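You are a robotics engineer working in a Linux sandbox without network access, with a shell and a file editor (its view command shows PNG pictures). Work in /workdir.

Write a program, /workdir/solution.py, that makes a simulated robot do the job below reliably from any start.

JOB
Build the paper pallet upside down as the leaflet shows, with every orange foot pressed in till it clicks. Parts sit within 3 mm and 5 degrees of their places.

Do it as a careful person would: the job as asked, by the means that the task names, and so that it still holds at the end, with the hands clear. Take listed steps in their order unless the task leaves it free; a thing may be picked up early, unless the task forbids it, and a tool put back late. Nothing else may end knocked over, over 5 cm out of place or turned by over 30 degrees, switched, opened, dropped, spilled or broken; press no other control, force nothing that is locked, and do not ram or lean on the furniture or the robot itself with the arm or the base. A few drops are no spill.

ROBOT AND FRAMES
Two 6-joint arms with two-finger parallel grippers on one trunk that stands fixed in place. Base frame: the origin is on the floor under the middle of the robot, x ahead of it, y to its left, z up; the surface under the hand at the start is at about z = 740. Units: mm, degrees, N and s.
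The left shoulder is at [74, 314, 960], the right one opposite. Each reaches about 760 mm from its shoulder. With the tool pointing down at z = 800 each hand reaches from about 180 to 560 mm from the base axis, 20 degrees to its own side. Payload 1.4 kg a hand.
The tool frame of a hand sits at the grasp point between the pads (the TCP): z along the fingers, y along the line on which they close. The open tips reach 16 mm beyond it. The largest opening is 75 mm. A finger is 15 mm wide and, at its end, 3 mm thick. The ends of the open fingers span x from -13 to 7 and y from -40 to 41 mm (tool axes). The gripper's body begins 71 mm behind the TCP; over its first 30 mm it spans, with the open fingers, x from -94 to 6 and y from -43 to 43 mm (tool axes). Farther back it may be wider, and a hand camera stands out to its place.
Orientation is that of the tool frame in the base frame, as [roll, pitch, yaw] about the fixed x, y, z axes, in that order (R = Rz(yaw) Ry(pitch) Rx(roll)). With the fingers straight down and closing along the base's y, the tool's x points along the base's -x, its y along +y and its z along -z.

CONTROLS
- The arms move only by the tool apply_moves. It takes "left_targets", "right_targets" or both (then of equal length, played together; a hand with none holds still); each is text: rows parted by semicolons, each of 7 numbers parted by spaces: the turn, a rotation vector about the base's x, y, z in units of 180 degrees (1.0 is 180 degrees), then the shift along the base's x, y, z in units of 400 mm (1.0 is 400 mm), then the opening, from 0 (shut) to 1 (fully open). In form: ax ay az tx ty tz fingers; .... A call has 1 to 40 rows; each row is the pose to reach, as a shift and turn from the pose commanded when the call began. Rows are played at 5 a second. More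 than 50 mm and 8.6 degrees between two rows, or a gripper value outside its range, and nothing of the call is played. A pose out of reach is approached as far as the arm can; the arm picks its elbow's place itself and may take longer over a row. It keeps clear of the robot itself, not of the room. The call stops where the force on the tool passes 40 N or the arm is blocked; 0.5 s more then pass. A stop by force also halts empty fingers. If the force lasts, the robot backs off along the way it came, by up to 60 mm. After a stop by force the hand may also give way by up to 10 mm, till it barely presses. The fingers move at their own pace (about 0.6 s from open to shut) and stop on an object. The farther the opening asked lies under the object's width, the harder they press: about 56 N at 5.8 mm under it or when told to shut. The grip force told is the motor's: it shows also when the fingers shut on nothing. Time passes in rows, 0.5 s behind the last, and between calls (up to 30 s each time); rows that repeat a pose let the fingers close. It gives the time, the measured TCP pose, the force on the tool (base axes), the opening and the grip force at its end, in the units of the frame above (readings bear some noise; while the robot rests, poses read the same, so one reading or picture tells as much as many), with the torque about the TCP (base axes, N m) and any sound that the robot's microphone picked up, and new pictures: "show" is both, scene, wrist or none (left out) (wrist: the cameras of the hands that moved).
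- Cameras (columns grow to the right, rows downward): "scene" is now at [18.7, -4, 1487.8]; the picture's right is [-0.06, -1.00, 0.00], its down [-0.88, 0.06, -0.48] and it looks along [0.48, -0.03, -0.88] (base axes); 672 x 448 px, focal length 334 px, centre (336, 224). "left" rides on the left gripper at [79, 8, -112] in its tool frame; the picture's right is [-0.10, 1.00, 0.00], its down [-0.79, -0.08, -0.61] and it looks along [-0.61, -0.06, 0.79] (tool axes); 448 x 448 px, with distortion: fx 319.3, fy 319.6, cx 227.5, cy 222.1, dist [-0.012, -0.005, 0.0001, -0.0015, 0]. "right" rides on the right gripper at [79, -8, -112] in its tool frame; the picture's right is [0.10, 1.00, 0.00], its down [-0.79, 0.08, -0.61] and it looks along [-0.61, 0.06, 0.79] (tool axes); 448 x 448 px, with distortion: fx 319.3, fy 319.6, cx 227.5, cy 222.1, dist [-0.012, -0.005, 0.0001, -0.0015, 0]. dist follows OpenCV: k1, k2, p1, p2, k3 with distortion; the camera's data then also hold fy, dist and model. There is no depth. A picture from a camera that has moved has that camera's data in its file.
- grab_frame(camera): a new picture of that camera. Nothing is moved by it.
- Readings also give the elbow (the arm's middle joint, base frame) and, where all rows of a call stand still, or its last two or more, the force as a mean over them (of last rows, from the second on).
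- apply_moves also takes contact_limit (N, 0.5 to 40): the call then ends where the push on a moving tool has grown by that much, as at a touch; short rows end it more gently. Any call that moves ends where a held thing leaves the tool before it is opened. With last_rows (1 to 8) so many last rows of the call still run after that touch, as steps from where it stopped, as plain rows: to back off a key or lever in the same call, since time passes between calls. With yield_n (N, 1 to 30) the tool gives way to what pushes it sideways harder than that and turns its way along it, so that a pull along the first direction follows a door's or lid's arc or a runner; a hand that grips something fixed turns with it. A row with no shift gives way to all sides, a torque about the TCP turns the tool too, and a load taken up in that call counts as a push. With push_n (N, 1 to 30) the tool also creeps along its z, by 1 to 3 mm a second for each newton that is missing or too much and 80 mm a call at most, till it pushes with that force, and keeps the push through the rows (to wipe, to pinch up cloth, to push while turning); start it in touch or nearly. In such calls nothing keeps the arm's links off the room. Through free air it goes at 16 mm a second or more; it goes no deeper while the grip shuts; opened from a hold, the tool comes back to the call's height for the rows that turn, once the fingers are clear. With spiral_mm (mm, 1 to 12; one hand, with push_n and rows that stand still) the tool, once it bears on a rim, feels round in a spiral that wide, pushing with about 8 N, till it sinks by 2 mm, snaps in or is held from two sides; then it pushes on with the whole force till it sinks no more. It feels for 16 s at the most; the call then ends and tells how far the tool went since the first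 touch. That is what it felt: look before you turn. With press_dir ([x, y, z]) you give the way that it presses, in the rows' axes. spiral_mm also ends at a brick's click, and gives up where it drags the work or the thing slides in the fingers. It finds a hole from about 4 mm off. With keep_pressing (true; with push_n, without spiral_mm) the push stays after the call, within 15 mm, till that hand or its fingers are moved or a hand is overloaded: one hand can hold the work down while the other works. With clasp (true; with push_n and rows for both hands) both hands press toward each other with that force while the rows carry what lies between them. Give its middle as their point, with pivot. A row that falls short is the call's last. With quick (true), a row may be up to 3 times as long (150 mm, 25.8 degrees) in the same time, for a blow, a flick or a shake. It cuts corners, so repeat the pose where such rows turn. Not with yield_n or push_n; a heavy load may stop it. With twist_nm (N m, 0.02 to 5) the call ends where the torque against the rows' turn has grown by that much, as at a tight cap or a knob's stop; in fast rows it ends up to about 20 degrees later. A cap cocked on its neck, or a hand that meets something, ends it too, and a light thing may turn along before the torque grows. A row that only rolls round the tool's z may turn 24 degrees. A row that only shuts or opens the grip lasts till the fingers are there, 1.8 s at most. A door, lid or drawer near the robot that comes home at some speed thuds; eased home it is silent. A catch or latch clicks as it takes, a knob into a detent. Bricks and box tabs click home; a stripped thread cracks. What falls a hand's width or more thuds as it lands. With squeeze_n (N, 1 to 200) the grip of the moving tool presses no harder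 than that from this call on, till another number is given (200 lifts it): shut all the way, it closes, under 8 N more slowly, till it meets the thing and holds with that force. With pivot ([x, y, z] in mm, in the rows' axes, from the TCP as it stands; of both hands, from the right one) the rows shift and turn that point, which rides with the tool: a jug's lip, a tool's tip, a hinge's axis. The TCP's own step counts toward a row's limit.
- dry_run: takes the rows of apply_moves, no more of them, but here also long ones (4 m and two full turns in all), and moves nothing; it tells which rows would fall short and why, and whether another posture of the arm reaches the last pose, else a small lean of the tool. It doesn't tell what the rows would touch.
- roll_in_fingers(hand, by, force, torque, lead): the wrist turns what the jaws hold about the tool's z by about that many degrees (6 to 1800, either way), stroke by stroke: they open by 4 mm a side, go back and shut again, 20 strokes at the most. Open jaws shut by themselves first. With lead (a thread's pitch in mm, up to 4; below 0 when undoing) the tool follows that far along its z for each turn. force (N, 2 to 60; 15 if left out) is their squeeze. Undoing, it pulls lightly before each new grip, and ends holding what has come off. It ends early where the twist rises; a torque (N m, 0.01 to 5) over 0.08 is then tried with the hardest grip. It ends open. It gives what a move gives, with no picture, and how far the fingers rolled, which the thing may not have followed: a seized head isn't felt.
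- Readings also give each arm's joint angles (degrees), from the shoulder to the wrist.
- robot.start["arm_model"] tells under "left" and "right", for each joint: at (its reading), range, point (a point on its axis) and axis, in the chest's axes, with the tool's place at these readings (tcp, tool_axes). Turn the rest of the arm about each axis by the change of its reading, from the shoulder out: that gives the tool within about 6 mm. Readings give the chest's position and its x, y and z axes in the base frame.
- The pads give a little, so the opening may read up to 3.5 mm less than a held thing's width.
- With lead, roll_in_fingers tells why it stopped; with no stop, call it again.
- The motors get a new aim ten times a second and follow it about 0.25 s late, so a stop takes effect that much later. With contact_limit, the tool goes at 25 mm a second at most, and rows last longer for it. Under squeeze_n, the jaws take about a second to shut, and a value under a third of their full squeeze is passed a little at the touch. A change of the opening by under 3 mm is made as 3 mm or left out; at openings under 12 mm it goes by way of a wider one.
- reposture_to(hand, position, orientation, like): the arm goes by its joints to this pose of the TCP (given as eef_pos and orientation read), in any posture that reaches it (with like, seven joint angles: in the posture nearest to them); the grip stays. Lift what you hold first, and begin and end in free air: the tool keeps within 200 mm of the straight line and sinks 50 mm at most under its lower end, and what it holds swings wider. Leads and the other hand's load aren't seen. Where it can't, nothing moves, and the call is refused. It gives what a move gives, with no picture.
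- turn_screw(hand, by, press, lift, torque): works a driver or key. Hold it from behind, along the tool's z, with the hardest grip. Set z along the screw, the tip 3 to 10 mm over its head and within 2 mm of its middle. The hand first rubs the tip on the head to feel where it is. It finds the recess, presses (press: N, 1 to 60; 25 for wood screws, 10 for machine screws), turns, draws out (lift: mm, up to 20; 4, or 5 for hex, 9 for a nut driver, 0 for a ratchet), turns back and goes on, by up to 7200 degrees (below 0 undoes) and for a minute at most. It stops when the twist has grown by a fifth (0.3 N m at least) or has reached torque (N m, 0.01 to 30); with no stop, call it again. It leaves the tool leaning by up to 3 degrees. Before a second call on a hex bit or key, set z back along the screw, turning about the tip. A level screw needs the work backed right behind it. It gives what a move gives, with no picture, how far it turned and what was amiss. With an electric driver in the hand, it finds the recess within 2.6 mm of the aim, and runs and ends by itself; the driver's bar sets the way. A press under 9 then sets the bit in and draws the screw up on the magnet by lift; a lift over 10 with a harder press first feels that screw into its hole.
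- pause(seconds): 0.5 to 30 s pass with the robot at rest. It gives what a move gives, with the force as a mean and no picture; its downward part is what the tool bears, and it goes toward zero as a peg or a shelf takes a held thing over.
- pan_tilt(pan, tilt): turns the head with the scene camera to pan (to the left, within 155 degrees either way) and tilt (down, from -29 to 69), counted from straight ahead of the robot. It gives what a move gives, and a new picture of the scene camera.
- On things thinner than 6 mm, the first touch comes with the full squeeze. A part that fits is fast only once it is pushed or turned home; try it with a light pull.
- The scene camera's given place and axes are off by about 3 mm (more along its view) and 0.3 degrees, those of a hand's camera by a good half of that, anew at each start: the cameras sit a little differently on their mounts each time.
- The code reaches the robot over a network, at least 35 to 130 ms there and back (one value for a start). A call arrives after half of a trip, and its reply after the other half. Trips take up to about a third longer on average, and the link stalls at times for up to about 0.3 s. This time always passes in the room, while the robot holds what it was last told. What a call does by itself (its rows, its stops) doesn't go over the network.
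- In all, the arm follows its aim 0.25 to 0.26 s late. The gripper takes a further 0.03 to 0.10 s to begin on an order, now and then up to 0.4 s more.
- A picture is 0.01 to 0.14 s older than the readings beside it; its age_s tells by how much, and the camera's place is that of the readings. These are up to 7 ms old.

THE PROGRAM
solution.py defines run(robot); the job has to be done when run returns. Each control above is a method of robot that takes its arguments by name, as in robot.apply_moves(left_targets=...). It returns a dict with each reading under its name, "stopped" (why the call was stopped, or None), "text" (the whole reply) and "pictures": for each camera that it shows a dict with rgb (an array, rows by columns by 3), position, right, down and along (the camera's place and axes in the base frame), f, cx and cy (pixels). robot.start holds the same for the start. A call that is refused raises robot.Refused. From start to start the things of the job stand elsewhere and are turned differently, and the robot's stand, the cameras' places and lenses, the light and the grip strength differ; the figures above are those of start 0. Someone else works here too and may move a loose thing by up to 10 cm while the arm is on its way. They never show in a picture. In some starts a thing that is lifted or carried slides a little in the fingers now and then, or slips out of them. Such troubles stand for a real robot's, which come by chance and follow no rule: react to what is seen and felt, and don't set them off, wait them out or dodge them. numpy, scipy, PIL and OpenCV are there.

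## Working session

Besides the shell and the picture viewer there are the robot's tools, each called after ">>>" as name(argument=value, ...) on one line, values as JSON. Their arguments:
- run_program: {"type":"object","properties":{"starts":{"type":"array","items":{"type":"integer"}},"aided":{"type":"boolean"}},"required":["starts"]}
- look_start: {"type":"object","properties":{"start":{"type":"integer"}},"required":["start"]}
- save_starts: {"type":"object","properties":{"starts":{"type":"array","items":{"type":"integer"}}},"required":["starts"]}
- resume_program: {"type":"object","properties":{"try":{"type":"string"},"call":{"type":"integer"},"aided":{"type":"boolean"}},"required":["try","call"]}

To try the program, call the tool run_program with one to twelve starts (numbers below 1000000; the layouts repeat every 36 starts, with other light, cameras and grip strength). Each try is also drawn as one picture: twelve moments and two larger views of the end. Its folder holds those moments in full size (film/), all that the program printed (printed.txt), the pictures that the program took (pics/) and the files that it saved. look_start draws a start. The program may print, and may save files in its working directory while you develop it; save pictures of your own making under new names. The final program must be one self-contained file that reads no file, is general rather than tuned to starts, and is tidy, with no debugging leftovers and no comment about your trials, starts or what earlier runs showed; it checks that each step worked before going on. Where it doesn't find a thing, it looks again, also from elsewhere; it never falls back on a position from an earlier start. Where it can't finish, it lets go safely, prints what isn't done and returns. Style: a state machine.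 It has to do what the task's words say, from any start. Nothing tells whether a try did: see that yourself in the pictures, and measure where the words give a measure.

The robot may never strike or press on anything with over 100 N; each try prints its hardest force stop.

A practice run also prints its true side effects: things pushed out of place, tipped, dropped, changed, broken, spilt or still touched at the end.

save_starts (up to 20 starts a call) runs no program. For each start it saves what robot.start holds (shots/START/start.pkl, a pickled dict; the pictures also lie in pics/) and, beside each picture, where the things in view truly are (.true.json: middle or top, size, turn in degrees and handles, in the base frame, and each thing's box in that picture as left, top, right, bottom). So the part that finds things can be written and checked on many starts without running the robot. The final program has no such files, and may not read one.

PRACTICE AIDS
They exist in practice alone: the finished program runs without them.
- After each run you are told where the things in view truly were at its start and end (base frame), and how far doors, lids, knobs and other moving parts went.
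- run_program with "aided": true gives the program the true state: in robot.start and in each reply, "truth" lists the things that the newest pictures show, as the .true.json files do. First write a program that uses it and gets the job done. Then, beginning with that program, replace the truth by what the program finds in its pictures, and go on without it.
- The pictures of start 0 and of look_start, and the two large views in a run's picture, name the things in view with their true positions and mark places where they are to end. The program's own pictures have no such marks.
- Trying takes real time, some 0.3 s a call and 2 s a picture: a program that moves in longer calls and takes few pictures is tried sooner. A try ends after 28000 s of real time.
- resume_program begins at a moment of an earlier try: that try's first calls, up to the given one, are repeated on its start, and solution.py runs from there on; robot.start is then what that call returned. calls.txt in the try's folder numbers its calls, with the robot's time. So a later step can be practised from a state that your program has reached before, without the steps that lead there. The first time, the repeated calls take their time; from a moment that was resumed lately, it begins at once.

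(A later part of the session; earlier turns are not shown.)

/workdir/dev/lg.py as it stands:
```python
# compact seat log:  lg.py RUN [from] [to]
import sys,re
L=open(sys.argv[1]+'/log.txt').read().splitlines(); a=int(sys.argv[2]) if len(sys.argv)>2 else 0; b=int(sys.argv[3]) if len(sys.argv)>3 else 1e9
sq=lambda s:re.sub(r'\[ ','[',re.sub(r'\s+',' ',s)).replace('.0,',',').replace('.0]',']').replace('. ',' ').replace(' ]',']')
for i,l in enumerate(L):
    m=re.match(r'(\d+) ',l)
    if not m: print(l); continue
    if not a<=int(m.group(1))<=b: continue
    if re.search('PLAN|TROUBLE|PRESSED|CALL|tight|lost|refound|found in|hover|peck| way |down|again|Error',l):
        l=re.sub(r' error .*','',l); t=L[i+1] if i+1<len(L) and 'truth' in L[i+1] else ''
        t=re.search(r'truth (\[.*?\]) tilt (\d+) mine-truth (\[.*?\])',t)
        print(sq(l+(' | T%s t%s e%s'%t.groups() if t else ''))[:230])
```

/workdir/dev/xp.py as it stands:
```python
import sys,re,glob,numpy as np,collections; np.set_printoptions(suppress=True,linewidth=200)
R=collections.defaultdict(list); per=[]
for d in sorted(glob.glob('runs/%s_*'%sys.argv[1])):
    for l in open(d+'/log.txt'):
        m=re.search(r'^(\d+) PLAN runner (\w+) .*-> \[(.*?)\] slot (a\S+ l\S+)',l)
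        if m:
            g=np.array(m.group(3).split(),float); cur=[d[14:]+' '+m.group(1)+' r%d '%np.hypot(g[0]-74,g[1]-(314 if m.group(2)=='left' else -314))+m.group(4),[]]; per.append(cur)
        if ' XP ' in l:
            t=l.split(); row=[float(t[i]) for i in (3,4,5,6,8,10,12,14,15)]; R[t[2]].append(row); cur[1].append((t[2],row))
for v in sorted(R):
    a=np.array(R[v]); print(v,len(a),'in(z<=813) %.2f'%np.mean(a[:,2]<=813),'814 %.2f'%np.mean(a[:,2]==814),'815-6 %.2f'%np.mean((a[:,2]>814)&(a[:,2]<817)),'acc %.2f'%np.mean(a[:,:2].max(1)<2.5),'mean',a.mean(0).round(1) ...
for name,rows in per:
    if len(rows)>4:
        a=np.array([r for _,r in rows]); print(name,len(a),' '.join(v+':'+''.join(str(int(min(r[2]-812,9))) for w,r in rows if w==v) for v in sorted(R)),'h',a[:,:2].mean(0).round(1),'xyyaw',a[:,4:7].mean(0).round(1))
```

>>> run_program(starts=[212,215,121,188,208,122,178,150], aided=true)

```text
start 212: the program ran to its end; ended at 1064 s after 554 calls; force stops 0; side effects: none; picture: runs/051_start212/film.png
truly, at the start (base frame, mm): pallet deck middle [475.0, -30.0, 750.0], turned -90.0 degrees; pallet core middle [391.0, 225.0, 770.0], turned -132.0 degrees; pallet core middle [287.0, 126.0, 770.0], turned 178.0 degrees; pallet core middle [395.0, 472.0, 770.0], turned 50.0 degrees; pallet core middle [580.0, 354.0, 770.0], turned -2.0 degrees; pallet core middle [493.0, 500.0, 770.0], turned -158.0 degrees; pallet core middle [670.0, 342.0, 770.0], turned 165.0 degrees; pallet runner middle [513.0, -292.0, 748.0], turned -89.0 degrees; pallet runner middle [509.0, -417.0, 748.0], turned -87.0 degrees; pallet runner middle [576.0, -566.0, 748.0], turned -103.0 degrees; pallet foot middle [406.0, 362.0, 761.0],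 turned -164.0 degrees; pallet foot middle [658.0, 261.0, 761.0], turned 170.0 degrees; pallet foot middle [327.0, 323.0, 761.0], turned -141.0 degrees; pallet foot middle [686.0, 0.0, 761.0], turned 4.0 degrees; pallet foot middle [506.0, 233.0, 761.0], turned 9.0 degrees
truly, at the end (base frame, mm): pallet deck middle [482.0, -29.0, 750.0], turned -89.0 degrees; pallet core middle [371.0, 130.0, 780.0], turned -142.0 degrees; pallet core middle [374.0, -190.0, 780.0], turned 90.0 degrees; pallet core middle [373.0, -29.0, 780.0], turned -27.0 degrees; pallet core middle [592.0, -28.0, 780.0], turned -42.0 degrees; pallet core middle [591.0, 133.0, 780.0], turned 155.0 degrees; pallet core middle [594.0, -188.0, 780.0], turned 127.0 degrees; pallet runner middle [482.0, -28.0, 812.0], turned -90.0 degrees; pallet runner middle [482.0, 131.0, 812.0], turned -89.0 degrees; pallet runner middle [484.0, -189.0, 812.0], turned -89.0 degrees; pallet foot middle [406.0, 362.0, 761.0], turned -164.0 degrees; pallet foot middle [658.0, 261.0, 761.0], turned 170.0 degrees; pallet foot middle [327.0, 323.0, 761.0], turned -141.0 degrees; pallet foot middle [362.0, -575.0, 760.0], turned -1.0 degrees; pallet foot middle [506.0, 233.0, 761.0], turned 9.0 degrees; pallet foot middle [601.0, 433.0, 761.0], turned -105.0 degrees
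Trouble: a runner is gone from before the fingers
calls 554 robot s 1064.1 real s 860 cpu 53

start 215: the program ran to its end; ended at 1152 s after 587 calls; force stops 0; side effects: none; picture: runs/051_start215/film.png
truly, at the start (base frame, mm): pallet deck middle [475.0, 120.0, 750.0], turned -90.0 degrees; pallet core middle [331.0, 668.0, 770.0], turned -114.0 degrees; pallet core middle [313.0, 444.0, 770.0], turned -66.0 degrees; pallet core middle [334.0, 594.0, 770.0], turned 173.0 degrees; pallet core middle [577.0, 505.0, 770.0], turned 146.0 degrees; pallet core middle [290.0, 371.0, 770.0], turned -172.0 degrees; pallet core middle [388.0, 521.0, 770.0], turned -89.0 degrees; pallet runner middle [475.0, -142.0, 748.0], turned -90.0 degrees; pallet runner middle [498.0, -246.0, 748.0], turned 93.0 degrees; pallet runner middle [587.0, -405.0, 748.0], turned -93.0 degrees; pallet foot middle [633.0, 399.0, 761.0], turned -38.0 degrees; pallet foot middle [505.0, 428.0, 761.0], turned -88.0 degrees; pallet foot middle [682.0, 303.0, 761.0], turned -60.0 degrees; pallet foot middle [448.0, 385.0, 761.0], turned -9.0 degrees; pallet foot middle [442.0, 690.0, 761.0], turned 100.0 degrees; pallet foot middle [569.0, 647.0, 761.0], turned -142.0 degrees
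truly, at the end (base frame, mm): pallet deck middle [482.0, 121.0, 750.0], turned -91.0 degrees; pallet core middle [593.0, 120.0, 780.0], turned 171.0 degrees; pallet core middle [375.0, 282.0, 780.0], turned 94.0 degrees; pallet core middle [595.0, 280.0, 780.0], turned 97.0 degrees; pallet core middle [591.0, -40.0, 780.0], turned 107.0 degrees; pallet core middle [373.0, 123.0, 780.0], turned 166.0 degrees; pallet core middle [371.0, -37.0, 780.0], turned -152.0 degrees; pallet runner middle [485.0, 281.0, 812.0], turned -90.0 degrees; pallet runner middle [484.0, 121.0, 812.0], turned 89.0 degrees; pallet runner middle [482.0, -39.0, 812.0], turned -91.0 degrees; pallet foot middle [633.0, 399.0, 761.0], turned -38.0 degrees; pallet foot middle [501.0, 427.0, 761.0], turned -148.0 degrees; pallet foot middle [477.0, 586.0, 760.0], turned -44.0 degrees; pallet foot middle [448.0, 385.0, 761.0], turned -9.0 degrees; pallet foot middle [442.0, 690.0, 761.0], turned 100.0 degrees; pallet foot middle [569.0, 647.0, 761.0], turned -142.0 degrees
Trouble: a runner does not go in
Trouble: a runner does not go in
calls 587 robot s 1152.0 real s 909 cpu 63

start 121: the program ran to its end; ended at 1038 s after 551 calls; force stops 0; side effects: none; picture: runs/051_start121/film.png
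truly, at the start (base frame, mm): pallet deck middle [475.0, -30.0, 750.0], turned -90.0 degrees; pallet core middle [397.0, 411.0, 770.0], turned -84.0 degrees; pallet core middle [755.0, 394.0, 770.0], turned -30.0 degrees; pallet core middle [282.0, 151.0, 770.0], turned -4.0 degrees; pallet core middle [343.0, 221.0, 770.0], turned 71.0 degrees; pallet core middle [396.0, 322.0, 770.0], turned -137.0 degrees; pallet core middle [655.0, 517.0, 770.0], turned -82.0 degrees; pallet runner middle [493.0, -299.0, 748.0], turned -90.0 degrees; pallet runner middle [457.0, -401.0, 748.0], turned -89.0 degrees; pallet foot middle [499.0, 225.0, 761.0], turned -38.0 degrees; pallet foot middle [511.0, 411.0, 761.0], turned 55.0 degrees; pallet foot middle [467.0, 473.0, 761.0], turned -111.0 degrees; pallet foot middle [691.0, 218.0, 761.0], turned -8.0 degrees; pallet foot middle [671.0, 308.0, 761.0], turned 102.0 degrees; pallet foot middle [550.0, 345.0, 761.0], turned 68.0 degrees
truly, at the end (base frame, mm): pallet deck middle [478.0, -29.0, 750.0], turned -90.0 degrees; pallet core middle [589.0, 130.0, 780.0], turned -74.0 degrees; pallet core middle [589.0, -189.0, 780.0], turned -80.0 degrees; pallet core middle [369.0, -190.0, 780.0], turned -83.0 degrees; pallet core middle [368.0, 130.0, 780.0], turned 52.0 degrees; pallet core middle [368.0, -29.0, 780.0], turned -152.0 degrees; pallet core middle [588.0, -30.0, 780.0], turned -136.0 degrees; pallet runner middle [479.0, -30.0, 812.0], turned -90.0 degrees; pallet runner middle [479.0, -190.0, 812.0], turned -90.0 degrees; pallet runner middle [479.0, 130.0, 812.0], turned 90.0 degrees; pallet foot middle [499.0, 225.0, 761.0], turned -38.0 degrees; pallet foot middle [511.0, 411.0, 761.0], turned 55.0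 degrees; pallet foot middle [467.0, 473.0, 761.0], turned -111.0 degrees; pallet foot middle [362.0, 516.0, 760.0], turned -59.0 degrees; pallet foot middle [671.0, 308.0, 761.0], turned 102.0 degrees; pallet foot middle [550.0, 345.0, 761.0], turned 68.0 degrees
calls 551 robot s 1037.9 real s 862 cpu 60

start 188: the program ran to its end; ended at 1239 s after 614 calls; force stops 1, the hardest at 40 N; side effects: none; picture: runs/051_start188/film.png
truly, at the start (base frame, mm): pallet deck middle [525.0, -30.0, 750.0], turned -90.0 degrees; pallet core middle [336.0, 51.0, 770.0], turned -86.0 degrees; pallet core middle [375.0, 307.0, 770.0], turned 69.0 degrees; pallet core middle [420.0, 474.0, 770.0], turned 155.0 degrees; pallet core middle [704.0, 220.0, 770.0], turned -68.0 degrees; pallet core middle [352.0, 464.0, 770.0], turned -177.0 degrees; pallet core middle [486.0, 234.0, 770.0], turned -28.0 degrees; pallet runner middle [485.0, -293.0, 748.0], turned -93.0 degrees; pallet runner middle [535.0, -388.0, 748.0], turned -85.0 degrees; pallet foot middle [463.0, 391.0, 761.0], turned 101.0 degrees; pallet foot middle [569.0, 370.0, 761.0], turned 26.0 degrees; pallet foot middle [572.0, 238.0, 761.0], turned 136.0 degrees; pallet foot middle [731.0, 102.0, 761.0], turned 179.0 degrees; pallet foot middle [707.0, 313.0, 761.0], turned -20.0 degrees; pallet foot middle [721.0, 434.0, 761.0], turned 65.0 degrees
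truly, at the end (base frame, mm): pallet deck middle [493.0, -33.0, 750.0], turned -90.0 degrees; pallet core middle [384.0, -194.0, 780.0], turned 61.0 degrees; pallet core middle [382.0, 126.0, 780.0], turned -140.0 degrees; pallet core middle [602.0, 128.0, 780.0], turned 71.0 degrees; pallet core middle [602.0, -33.0, 780.0], turned -69.0 degrees; pallet core middle [382.0, -34.0, 780.0], turned 133.0 degrees; pallet core middle [605.0, -192.0, 780.0], turned -67.0 degrees; pallet runner middle [493.0, 127.0, 812.0], turned -89.0 degrees; pallet runner middle [495.0, -192.0, 812.0], turned -90.0 degrees; pallet runner middle [492.0, -34.0, 812.0], turned 90.0 degrees; pallet foot middle [463.0, 391.0, 761.0], turned 101.0 degrees; pallet foot middle [569.0, 370.0, 761.0], turned 26.0 degrees; pallet foot middle [572.0, 238.0, 761.0], turned 136.0 degrees; pallet foot middle [735.0, 218.0, 760.0], turned 45.0 degrees; pallet foot middle [707.0, 313.0, 761.0], turned -20.0 degrees; pallet foot middle [721.0, 434.0, 761.0], turned 65.0 degrees
Trouble: a runner is gone from before the fingers
Trouble: a runner does not go in
Trouble: the right arm stopped: stopped in row 1 (right hand): the force on the tool passed its limit at 40 N (the readings are from after the stop); the commanded pose is now the measured one
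calls 614 robot s 1239.0 real s 934 cpu 77

start 208: the program ran to its end; ended at 1116 s after 588 calls; force stops 0; side effects: none; picture: runs/051_start208/film.png
truly, at the start (base frame, mm): pallet deck middle [475.0, 20.0, 750.0], turned -90.0 degrees; pallet core middle [317.0, 267.0, 770.0], turned -82.0 degrees; pallet core middle [660.0, 369.0, 770.0], turned 130.0 degrees; pallet core middle [433.0, 530.0, 770.0], turned 72.0 degrees; pallet core middle [463.0, 273.0, 770.0], turned -49.0 degrees; pallet core middle [513.0, 563.0, 770.0], turned -66.0 degrees; pallet core middle [388.0, 316.0, 770.0], turned 106.0 degrees; pallet runner middle [459.0, -248.0, 748.0], turned -90.0 degrees; pallet runner middle [569.0, -342.0, 748.0], turned -84.0 degrees; pallet foot middle [684.0, 204.0, 761.0], turned -105.0 degrees; pallet foot middle [454.0, 420.0, 761.0], turned 100.0 degrees; pallet foot middle [311.0, 456.0, 761.0], turned -146.0 degrees; pallet foot middle [555.0, 291.0, 761.0], turned 92.0 degrees; pallet foot middle [604.0, 572.0, 761.0], turned 160.0 degrees; pallet foot middle [568.0, 422.0, 761.0], turned -27.0 degrees
truly, at the end (base frame, mm): pallet deck middle [478.0, 24.0, 750.0], turned -91.0 degrees; pallet core middle [371.0, 185.0, 780.0], turned 67.0 degrees; pallet core middle [587.0, -138.0, 780.0], turned 87.0 degrees; pallet core middle [367.0, -136.0, 780.0], turned 8.0 degrees; pallet core middle [591.0, 182.0, 780.0], turned -16.0 degrees; pallet core middle [589.0, 23.0, 780.0], turned -123.0 degrees; pallet core middle [369.0, 25.0, 780.0], turned 85.0 degrees; pallet runner middle [480.0, 24.0, 812.0], turned -90.0 degrees; pallet runner middle [477.0, -137.0, 812.0], turned -90.0 degrees; pallet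 runner middle [480.0, 184.0, 812.0], turned -91.0 degrees; pallet foot middle [346.0, 565.0, 761.0], turned -121.0 degrees; pallet foot middle [454.0, 420.0, 761.0], turned 100.0 degrees; pallet foot middle [311.0, 456.0, 761.0], turned -146.0 degrees; pallet foot middle [555.0, 291.0, 761.0], turned 92.0 degrees; pallet foot middle [604.0, 572.0, 761.0], turned 160.0 degrees; pallet foot middle [568.0, 422.0, 761.0], turned -27.0 degrees
Trouble: a runner does not sit in its place
Trouble: a runner is gone from before the fingers
calls 588 robot s 1116.3 real s 891 cpu 48

start 122: the program ran to its end; ended at 848 s after 456 calls; force stops 0; side effects: none; picture: runs/051_start122/film.png
truly, at the start (base frame, mm): pallet deck middle [475.0, -80.0, 750.0], turned -90.0 degrees; pallet core middle [270.0, 61.0, 770.0], turned -72.0 degrees; pallet core middle [443.0, 335.0, 770.0], turned -83.0 degrees; pallet core middle [298.0, 368.0, 770.0], turned 91.0 degrees; pallet core middle [468.0, 184.0, 770.0], turned 170.0 degrees; pallet core middle [369.0, 329.0, 770.0], turned 19.0 degrees; pallet core middle [545.0, 236.0, 770.0], turned -91.0 degrees; pallet runner middle [451.0, -353.0, 748.0], turned -90.0 degrees; pallet runner middle [558.0, -588.0, 748.0], turned -61.0 degrees; pallet runner middle [561.0, -443.0, 748.0], turned 90.0 degrees; pallet foot middle [361.0, 195.0, 761.0], turned -115.0 degrees; pallet foot middle [484.0, 479.0, 761.0], turned -106.0 degrees; pallet foot middle [530.0, 319.0, 761.0], turned 133.0 degrees; pallet foot middle [670.0, 200.0, 761.0], turned -118.0 degrees; pallet foot middle [682.0, 297.0, 761.0], turned 15.0 degrees; pallet foot middle [761.0, 372.0, 761.0], turned -10.0 degrees
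truly, at the end (base frame, mm): pallet deck middle [478.0, -79.0, 750.0], turned -90.0 degrees; pallet core middle [366.0, -238.0, 780.0], turned -132.0 degrees; pallet core middle [369.0, -78.0, 780.0], turned -136.0 degrees; pallet core middle [369.0, 82.0, 780.0], turned -140.0 degrees; pallet core middle [589.0, 81.0, 780.0], turned 140.0 degrees; pallet core middle [588.0, -240.0, 780.0], turned -145.0 degrees; pallet core middle [588.0, -79.0, 780.0], turned -150.0 degrees; pallet runner middle [479.0, -79.0, 812.0], turned -90.0 degrees; pallet runner middle [627.0, -622.0, 748.0], turned -62.0 degrees; pallet runner middle [480.0, 81.0, 812.0], turned 90.0 degrees; pallet foot middle [361.0, 195.0, 761.0], turned -115.0 degrees; pallet foot middle [484.0, 479.0, 761.0], turned -106.0 degrees; pallet foot middle [530.0, 319.0, 761.0], turned 133.0 degrees; pallet foot middle [670.0, 200.0, 761.0], turned -118.0 degrees; pallet foot middle [682.0, 297.0, 761.0], turned 15.0 degrees; pallet foot middle [761.0, 372.0, 761.0], turned -10.0 degrees
Trouble: a runner is gone from before the fingers
Not done: 1 of the runner parts not in place, 6 of the foot parts not in place, 6 feet not clicked in
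calls 456 robot s 847.2 real s 611 cpu 45

start 178: the program ran to its end; ended at 1202 s after 618 calls; force stops 0; side effects: none; picture: runs/051_start178/film.png
truly, at the start (base frame, mm): pallet deck middle [406.0, 16.0, 750.0], turned -90.0 degrees; pallet core middle [619.0, 458.0, 770.0], turned -172.0 degrees; pallet core middle [250.0, 379.0, 770.0], turned 95.0 degrees; pallet core middle [434.0, 551.0, 770.0], turned 16.0 degrees; pallet core middle [393.0, 300.0, 770.0], turned -71.0 degrees; pallet core middle [290.0, 534.0, 770.0], turned -175.0 degrees; pallet core middle [487.0, 265.0, 770.0], turned -48.0 degrees; pallet runner middle [419.0, -244.0, 748.0], turned -94.0 degrees; pallet runner middle [447.0, -332.0, 748.0], turned -91.0 degrees; pallet runner middle [491.0, -447.0, 748.0], turned -91.0 degrees; pallet foot middle [622.0, 27.0, 761.0], turned -131.0 degrees; pallet foot middle [351.0, 428.0, 761.0], turned 86.0 degrees; pallet foot middle [455.0, 451.0, 781.0], turned -100.0 degrees; pallet foot middle [618.0, 250.0, 761.0], turned 179.0 degrees; pallet foot middle [736.0, 411.0, 761.0], turned -175.0 degrees; pallet foot middle [562.0, 342.0, 761.0], turned -75.0 degrees
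truly, at the end (base frame, mm): pallet deck middle [408.0, 17.0, 750.0], turned -90.0 degrees; pallet core middle [518.0, -144.0, 780.0], turned 165.0 degrees; pallet core middle [519.0, 176.0, 780.0], turned -22.0 degrees; pallet core middle [298.0, -142.0, 780.0], turned -86.0 degrees; pallet core middle [299.0, 19.0, 780.0], turned -79.0 degrees; pallet core middle [300.0, 179.0, 780.0], turned -53.0 degrees; pallet core middle [519.0, 16.0, 780.0], turned -48.0 degrees; pallet runner middle [408.0, -143.0, 812.0], turned -90.0 degrees; pallet runner middle [409.0, 17.0, 812.0], turned -91.0 degrees; pallet runner middle [410.0, 177.0, 812.0], turned -91.0 degrees; pallet foot middle [622.0, 27.0, 761.0], turned -131.0 degrees; pallet foot middle [351.0, 428.0, 761.0], turned 86.0 degrees; pallet foot middle [455.0, 451.0, 781.0], turned -100.0 degrees; pallet foot middle [618.0, 250.0, 761.0], turned 179.0 degrees; pallet foot middle [736.0, 411.0, 761.0], turned -175.0 degrees; pallet foot middle [562.0, 342.0, 761.0], turned -75.0 degrees
Trouble: the left arm stopped: stopped in row 8 (left hand): the held thing left the tool; the commanded pose is now the measured one
Trouble: a core lies otherwise than planned
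Trouble: a core is gone from before the fingers
Trouble: a runner does not go in
calls 618 robot s 1201.6 real s 970 cpu 72

start 150: the program ran to its end; ended at 1076 s after 584 calls; force stops 0; side effects: none; picture: runs/051_start150/film.png
truly, at the start (base frame, mm): pallet deck middle [395.0, -41.0, 750.0], turned -88.0 degrees; pallet core middle [275.0, 246.0, 770.0], turned -22.0 degrees; pallet core middle [332.0, 405.0, 770.0], turned -172.0 degrees; pallet core middle [342.0, 514.0, 770.0], turned 121.0 degrees; pallet core middle [594.0, 46.0, 770.0], turned 95.0 degrees; pallet core middle [446.0, 451.0, 770.0], turned -96.0 degrees; pallet core middle [542.0, 434.0, 770.0], turned 37.0 degrees; pallet runner middle [413.0, -300.0, 748.0], turned -89.0 degrees; pallet runner middle [450.0, -422.0, 748.0], turned -90.0 degrees; pallet runner middle [384.0, -558.0, 748.0], turned 102.0 degrees; pallet foot middle [369.0, 208.0, 761.0], turned -103.0 degrees; pallet foot middle [508.0, 307.0, 761.0], turned -144.0 degrees; pallet foot middle [411.0, 313.0, 761.0], turned -89.0 degrees; pallet foot middle [256.0, 364.0, 761.0], turned 21.0 degrees; pallet foot middle [604.0, 260.0, 761.0], turned 134.0 degrees; pallet foot middle [638.0, 387.0, 761.0], turned -58.0 degrees
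truly, at the end (base frame, mm): pallet deck middle [398.0, -40.0, 750.0], turned -88.0 degrees; pallet core middle [281.0, 116.0, 780.0], turned 73.0 degrees; pallet core middle [288.0, -44.0, 780.0], turned 104.0 degrees; pallet core middle [502.0, 125.0, 780.0], turned 62.0 degrees; pallet core middle [516.0, -195.0, 780.0], turned 71.0 degrees; pallet core middle [296.0, -204.0, 780.0], turned -175.0 degrees; pallet core middle [509.0, -35.0, 780.0], turned -16.0 degrees; pallet runner middle [398.0, -39.0, 812.0], turned -88.0 degrees; pallet runner middle [405.0, -199.0, 812.0], turned -88.0 degrees; pallet runner middle [392.0, 121.0, 812.0], turned 92.0 degrees; pallet foot middle [369.0, 208.0, 761.0], turned -103.0 degrees; pallet foot middle [508.0, 307.0, 761.0], turned -144.0 degrees; pallet foot middle [411.0, 313.0, 761.0], turned -89.0 degrees; pallet foot middle [256.0, 364.0, 761.0], turned 21.0 degrees; pallet foot middle [604.0, 260.0, 761.0], turned 134.0 degrees; pallet foot middle [638.0, 387.0, 761.0], turned -58.0 degrees
Trouble: a runner does not go in
calls 584 robot s 1076.4 real s 893 cpu 52
```

```bash
cd /workdir; python dev/xp.py 051; python dev/lg.py runs/051_start122 405 460 | cut -c1-160 | head -30; grep -E "missing" runs/051_start122/log.txt | tail -2 | cut -c1-200; python dev/lg.py runs/051_start188 | grep -B7 -A3 "passed its limit" | cut -c1-200 | head -14
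```

```text
E 69 in(z<=813) 0.61 814 0.16 815-6 0.12 acc 0.72 mean [  0.6   2.1 813.7   2.4   1.    0.2   0.1   0.    0. ]
F 69 in(z<=813) 0.70 814 0.13 815-6 0.10 acc 0.77 mean [  0.5   1.6 813.3   2.4   0.6   0.1   0.    0.    0. ]
G 69 in(z<=813) 0.75 814 0.10 815-6 0.10 acc 0.77 mean [  0.3   1.6 812.9   1.9   0.4   0.5  -0.    0.    0.1]
H 69 in(z<=813) 0.62 814 0.19 815-6 0.16 acc 0.74 mean [  0.6   1.7 813.3   2.    0.2   0.9   0.1   0.1  -0. ]
I 69 in(z<=813) 0.67 814 0.16 815-6 0.13 acc 0.78 mean [  0.5   1.6 813.1   2.   -0.    0.9   0.1  -0.    0. ]
121 162 r604 a-30 l-36 15 E:000 F:000 G:000 H:000 I:300 h [-0.1  1.5] xyyaw [ 0.4  0.3 -0.1]
121 285 r499 a-45 l-18 15 E:111 F:110 G:000 H:444 I:531 h [-0.6  1.4] xyyaw [2.4 1.5 0.3]
121 430 r427 a-45 l-18 15 E:122 F:651 G:122 H:022 I:616 h [2.1 2.8] xyyaw [-0.8 -1.  -0.2]
122 156 r563 a-30 l-36 15 E:044 F:002 G:000 H:000 I:000 h [1.2 1.5] xyyaw [0.1 0.5 0.2]
122 283 r466 a-45 l-18 15 E:211 F:011 G:005 H:111 I:011 h [-0.5  1.3] xyyaw [0.6 1.2 0.3]
150 146 r535 a-45 l-18 15 E:123 F:023 G:112 H:223 I:022 h [0.8 1.6] xyyaw [-0.   0.6 -0. ]
150 340 r423 a-45 l-18 15 E:101 F:300 G:000 H:101 I:100 h [-0.6  0.9] xyyaw [1.  0.6 0.3]
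150 455 r348 a-45 l-18 15 E:316 F:111 G:628 H:181 I:012 h [2.5 3. ] xyyaw [ 0.3 -0.6 -0.1]
178 184 r597 a-15 l-45 15 E:040 F:100 G:033 H:030 I:033 h [-0.4  3.2] xyyaw [0.1 0.4 0.3]
178 303 r474 a-45 l-18 15 E:012 F:033 G:313 H:352 I:332 h [0.5 2.5] xyyaw [-0.4  1.2  0.1]
178 432 r379 a-45 l-18 15 E:043 F:223 G:022 H:122 I:223 h [2.5 2. ] xyyaw [-0.5  1.7 -0. ]
188 216 r609 a-30 l-36 15 E:003 F:100 G:000 H:000 I:000 h [1.  1.9] xyyaw [0.9 0.6 0.1]
188 337 r506 a-45 l-18 15 E:111 F:112 G:301 H:301 I:011 h [-0.2  0.9] xyyaw [1.1 1.1 0.2]
188 499 r438 a-45 l-18 15 E:010 F:000 G:000 H:000 I:000 h [-0.   0.2] xyyaw [ 0.4 -0.4 -0.2]
208 162 r639 a90 l27 15 E:555 F:554 G:000 H:204 I:000 h [-0.3  3.9] xyyaw [0.6 1.7 0. ]
208 343 r529 a-45 l-18 15 E:200 F:011 G:013 H:202 I:232 h [0.6 1. ] xyyaw [0.4 1.5 0.2]
208 461 r442 a-45 l-18 15 E:126 F:110 G:024 H:024 I:112 h [1.  1.7] xyyaw [ 0.5 -1.  -0.3]
212 166 r598 a-30 l-36 15 E:550 F:251 G:000 H:000 I:000 h [0.6 2.3] xyyaw [ 0.4 -0.3 -0.2]
212 301 r492 a-45 l-18 15 E:122 F:122 G:011 H:124 I:213 h [0.8 1.4] xyyaw [0.4 1.1 0.1]
212 423 r419 a-45 l-27 15 E:221 F:020 G:000 H:000 I:000 h [-0.1  1.2] xyyaw [ 0.5  0.  -0.2]
215 164 r406 a-30 l-36 15 E:000 F:000 G:000 H:000 I:000 h [0.3 0.8] xyyaw [-0.7  0.2  0.2]
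215 318 r597 a-30 l-36 15 E:115 F:104 G:001 H:312 I:002 h [1.3 2. ] xyyaw [1.6 0.5 0.2]
215 486 r492 a-45 l-18 15 E:101 F:011 G:000 H:011 I:001 h [-0.8  0.7] xyyaw [0.8 1.  0. ]
405 peck 5 [-0.2 -1.4 3.6 0.8 -0.2 -0.4] [3.2 4.1] [-6.6 -2.1 1.8] | T[480, -79, 815] t5 e[-1.1 -0.9 0.6]
407 hover 6 miss [1.5 -1.4 -0.5 -0.5 -0.5 -0.2] | T[479, -82, 825] t12 e[-0.8 -0.1 -0.5]
409 hover 7 miss [-0.1 1.3 0.5 -0.2 -0.3 0.2] | T[477, -79, 826] t12 e[-0.2 -0.5 -0.6]
411 hover 8 miss [0.5 -0 -0.6 -0.3 -0.2 -0.1] | T[477, -81, 824] t12 e[0.4 0.3 0.4]
413 peck 8 [-0.5 -1.9 2.2 0.3 -0.1 -0.5] [2.1 2.3] [-5.3 -3.1 1.2] | T[479, -80, 814] t5 e[-0.4 -0.3 0.2]
418 PLAN runner right [556.9 -584.9 748] -> [475.1 -235.2 812] slot a-90 l-45 s0 k0 6.4
424 TROUBLE a runner is gone from before the fingers
427 lost runner [557.5 -586.8 748] [162.] [35.]
439 lost core [587.6 -237 780] seated 0.8679549114331723
439 found in slot core [585.9 -235.6 780] [90.6 38.7 17.7 25.9 36.5 53.1 58.6 28.7 29.4 13.4 13.9 16.1 13.5 9 17.3 24.9 24.4 27 31.6 16.1 8.2 9.7 9 16.8 13.5]
439 PLAN core right [584.1 -235.6 780] -> [585.9 -235.6 780] slot a16 l-32 s0 k0 0.7
443    world [478.0, -79.0, 750.0] -90.0 [-1.4  3.9] missing [0, 0, 0] bad []
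456    world [478.0, -79.0, 750.0] -90.0 [-1.5  3.9] missing [0, 0, 0] bad []
457 hover 8 miss [-0.2 0.2 0.1 0.1 -0.2 -0.2] | T[498, -31, 824] t1 e[-2 -0.1 1.1]
459 peck 8 [4 1.8 9.2 0.3 0.2 0] [9.6 8.7] [3.3 3.7 3.3] | T[498, -32, 821] t7 e[-1.4 0 0.2]
461 hover 9 miss [0.1 0.1 0 0.1 -0.1 0.4] | T[490, -31, 824] t1 e[-1.7 -0.3 1]
463 peck 9 [-2.5 0.1 3 0.2 0.1 0.2] [3.2 2.8] [4.7 2.8 1.2] | T[491, -34, 815] t7 e[-1 0.4 0]
463 TROUBLE a runner does not go in
468 down [1.1 -0.6 3.3 -0.7 0.2 0.2] 2.2
470 down [1.6 -1 3.1 -0.8 0.2 0.1] 2.1
471 CALL apply_moves {} {'stopped': 'stopped in row 1 (right hand): the force on the tool passed its limit at 40 N (the readings are from after the stop); the commanded pose is now the measured one'}
471 TROUBLE the right arm stopped: stopped in row 1 (right hand): the force on the tool passed its limit at 40 N (the readings are from after the stop); the commanded pose is now the measured one
474 PLAN runner right [495.1 -566.8 748] -> [493.2 -30.1 812] slot a-60 l-9 s0 k0 2.8
481 again [1.3 0.9 -0.9]
486 way [-0 -1 -0.] [0 -1 -0.]
```

```bash
cd /workdir; ls; wc -l src/*.py; cat dev/x4.py
```

```text
data
dev
pics
runs
shots
solution.py
src
src_021
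src_024
src_025
start0
   150 src/a_geom.py
   246 src/b_arm.py
   200 src/c_parts.py
   312 src/d_view.py
   173 src/e_plan.py
   172 src/f_survey.py
   265 src/g_pallet.py
   291 src/h_planner.py
   442 src/i_hand.py
   221 src/j_job.py
  2472 total

_seat = Hand.seat
VARIANTS = {
 'E': [(1.2,0,-3,1,0),(-1,0,-6,1,0),(0,0,-8,0,0)],
 'F': [(1.2,0,-3,1,0),(-1,0,-6,1,0),(0,0,-10,0,0),(0,-3,-10,0,0),(0,3,-10,0,0),(0,0,-10,0,0)],
 'H': [(1.2,0,3,1,0),(1.2,0,2,1,1),(-1,0,2,1,1),(0,0,0,0,2)],
 'I': [(1.2,0,3,1,0),(1.2,0,2,1,1),(-1,0,2,1,1),(0,0,0,0,2),(0,-3,0,0,2),(0,3,0,0,2),(0,0,0,0,2.5)],
 'G': [(1.2,0,0,1,0),(1.2,0,0,1,.7),(-1,0,-1,1,1),(0,0,-4,-.25,1.5),(0,0,-4,0,2.5)],
}
def _xseat(self, slot, put):
    if slot.kind != 'runner' or hasattr(slot, 'done'): return _seat(self, slot, put)
    part, entry, touch = self.held, ENTRIES[slot.kind], FIRST_TOUCH[slot.kind]
    self.travel(raised(put, touch + 45)); self.look()
    way, offset, misses, k = self.way_in(slot), np.zeros(6), 0, 0
    rng = np.random.default_rng(_N[0]); order = [v for _ in range(3) for v in rng.permutation(list(VARIANTS))]
    for attempt in range(70):
        level = slot.trial(part, 0)
        command = nudged(entry.pose(level, way, entry.start, touch + 4), offset) @ inverse(self.hold @ entry.end)
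        joints = self.calibration.joints(command)
        self.descend(command, 16); self.look()
        level, grip = slot.trial(part, 0), inverse(self.hold @ entry.end)
        miss = twist_between(entry.pose(level, way, entry.start, touch + 4), part.at @ entry.end)
        error = twist_between(self.calibration.tool(joints) @ inverse(grip), part.at @ entry.end)
        offset += (-error - offset) * (0.7 if attempt else 1) * [1, 1, 1, 0, 0, 1]
        off = np.linalg.norm(miss[:2]) + HOLE_OUT * abs(math.radians(miss[5]))
        if error[2] > 16: return False
        misses += 1
        if off > entry.within * (0.8 + 0.2 * misses): continue
        holes = carry(level, MARKS['runner']); near = np.argmin(np.linalg.norm(holes - self.sight.view.eye, axis=1)); run = holes[1 - near] - holes[near]
        def at(along, far, depth, lean):
            depth += 2 * CORE_RADIUS * math.sin(math.radians(max(-lean, 0) * entry.lean))
            yaw = math.degrees(far * np.cross(run, way)[2] / 220 ** 2)
            return pose(holes[near], rot_z(yaw)) @ pose(-holes[near]) @ entry.pose(level, way, along, depth, lean) @ grip
        steps = VARIANTS[order[k]]
        poses = [self.tool] + [at(*s[:4]) for s in steps]; forces = [0] + [s[4] for s in steps]; unit_force = self.bearing(1.0)
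        for i, s in enumerate(steps):
            if s[0] == steps[0][0] and s[3] == 1: poses[i + 1] = shifted(poses[i + 1], miss[:3] * [1, 1, 0])
        path = []
        for a, b, f, g in zip(poses, poses[1:], forces, forces[1:]):
            qs = self.line(a, b, 3.5); qs += qs[-1:] * (2 * (g != f and len(qs) < 3))
            path += [q + unit_force * (f + (g - f) * (i + 1) / len(qs)) for i, q in enumerate(qs)]
        self.follow(path, free=False)
        self.world.jolted, misses = True, 0
        self.look(loaded=True)
        t = _near(part, _to_mine(self.world)); h = slot.heights(part); tw = twist_between(nearest_pose(part, slot.aim), part.at)
        say('XP', order[k], '%.1f %.1f' % (h[near], h[1 - near]), t['centre'][2], t['tilt'], 'x %.1f y %.1f yaw %.1f' % (tw[0], tw[1] * way[1], tw[5] * np.sign(np.cross(run, way)[2])), 'miss %.1f %.1f' % (miss[0], miss[1] * way[1]))
        k += 1
        if k == len(order): break
    slot.done = True
    return _seat(self, slot, put)
Hand.seat = _xseat
_plan = Job.plan
def plan(self):
    if all(s.part for s in self.world.slots if s.kind != 'foot'): return None
    return _plan(self)
Job.plan = plan
```

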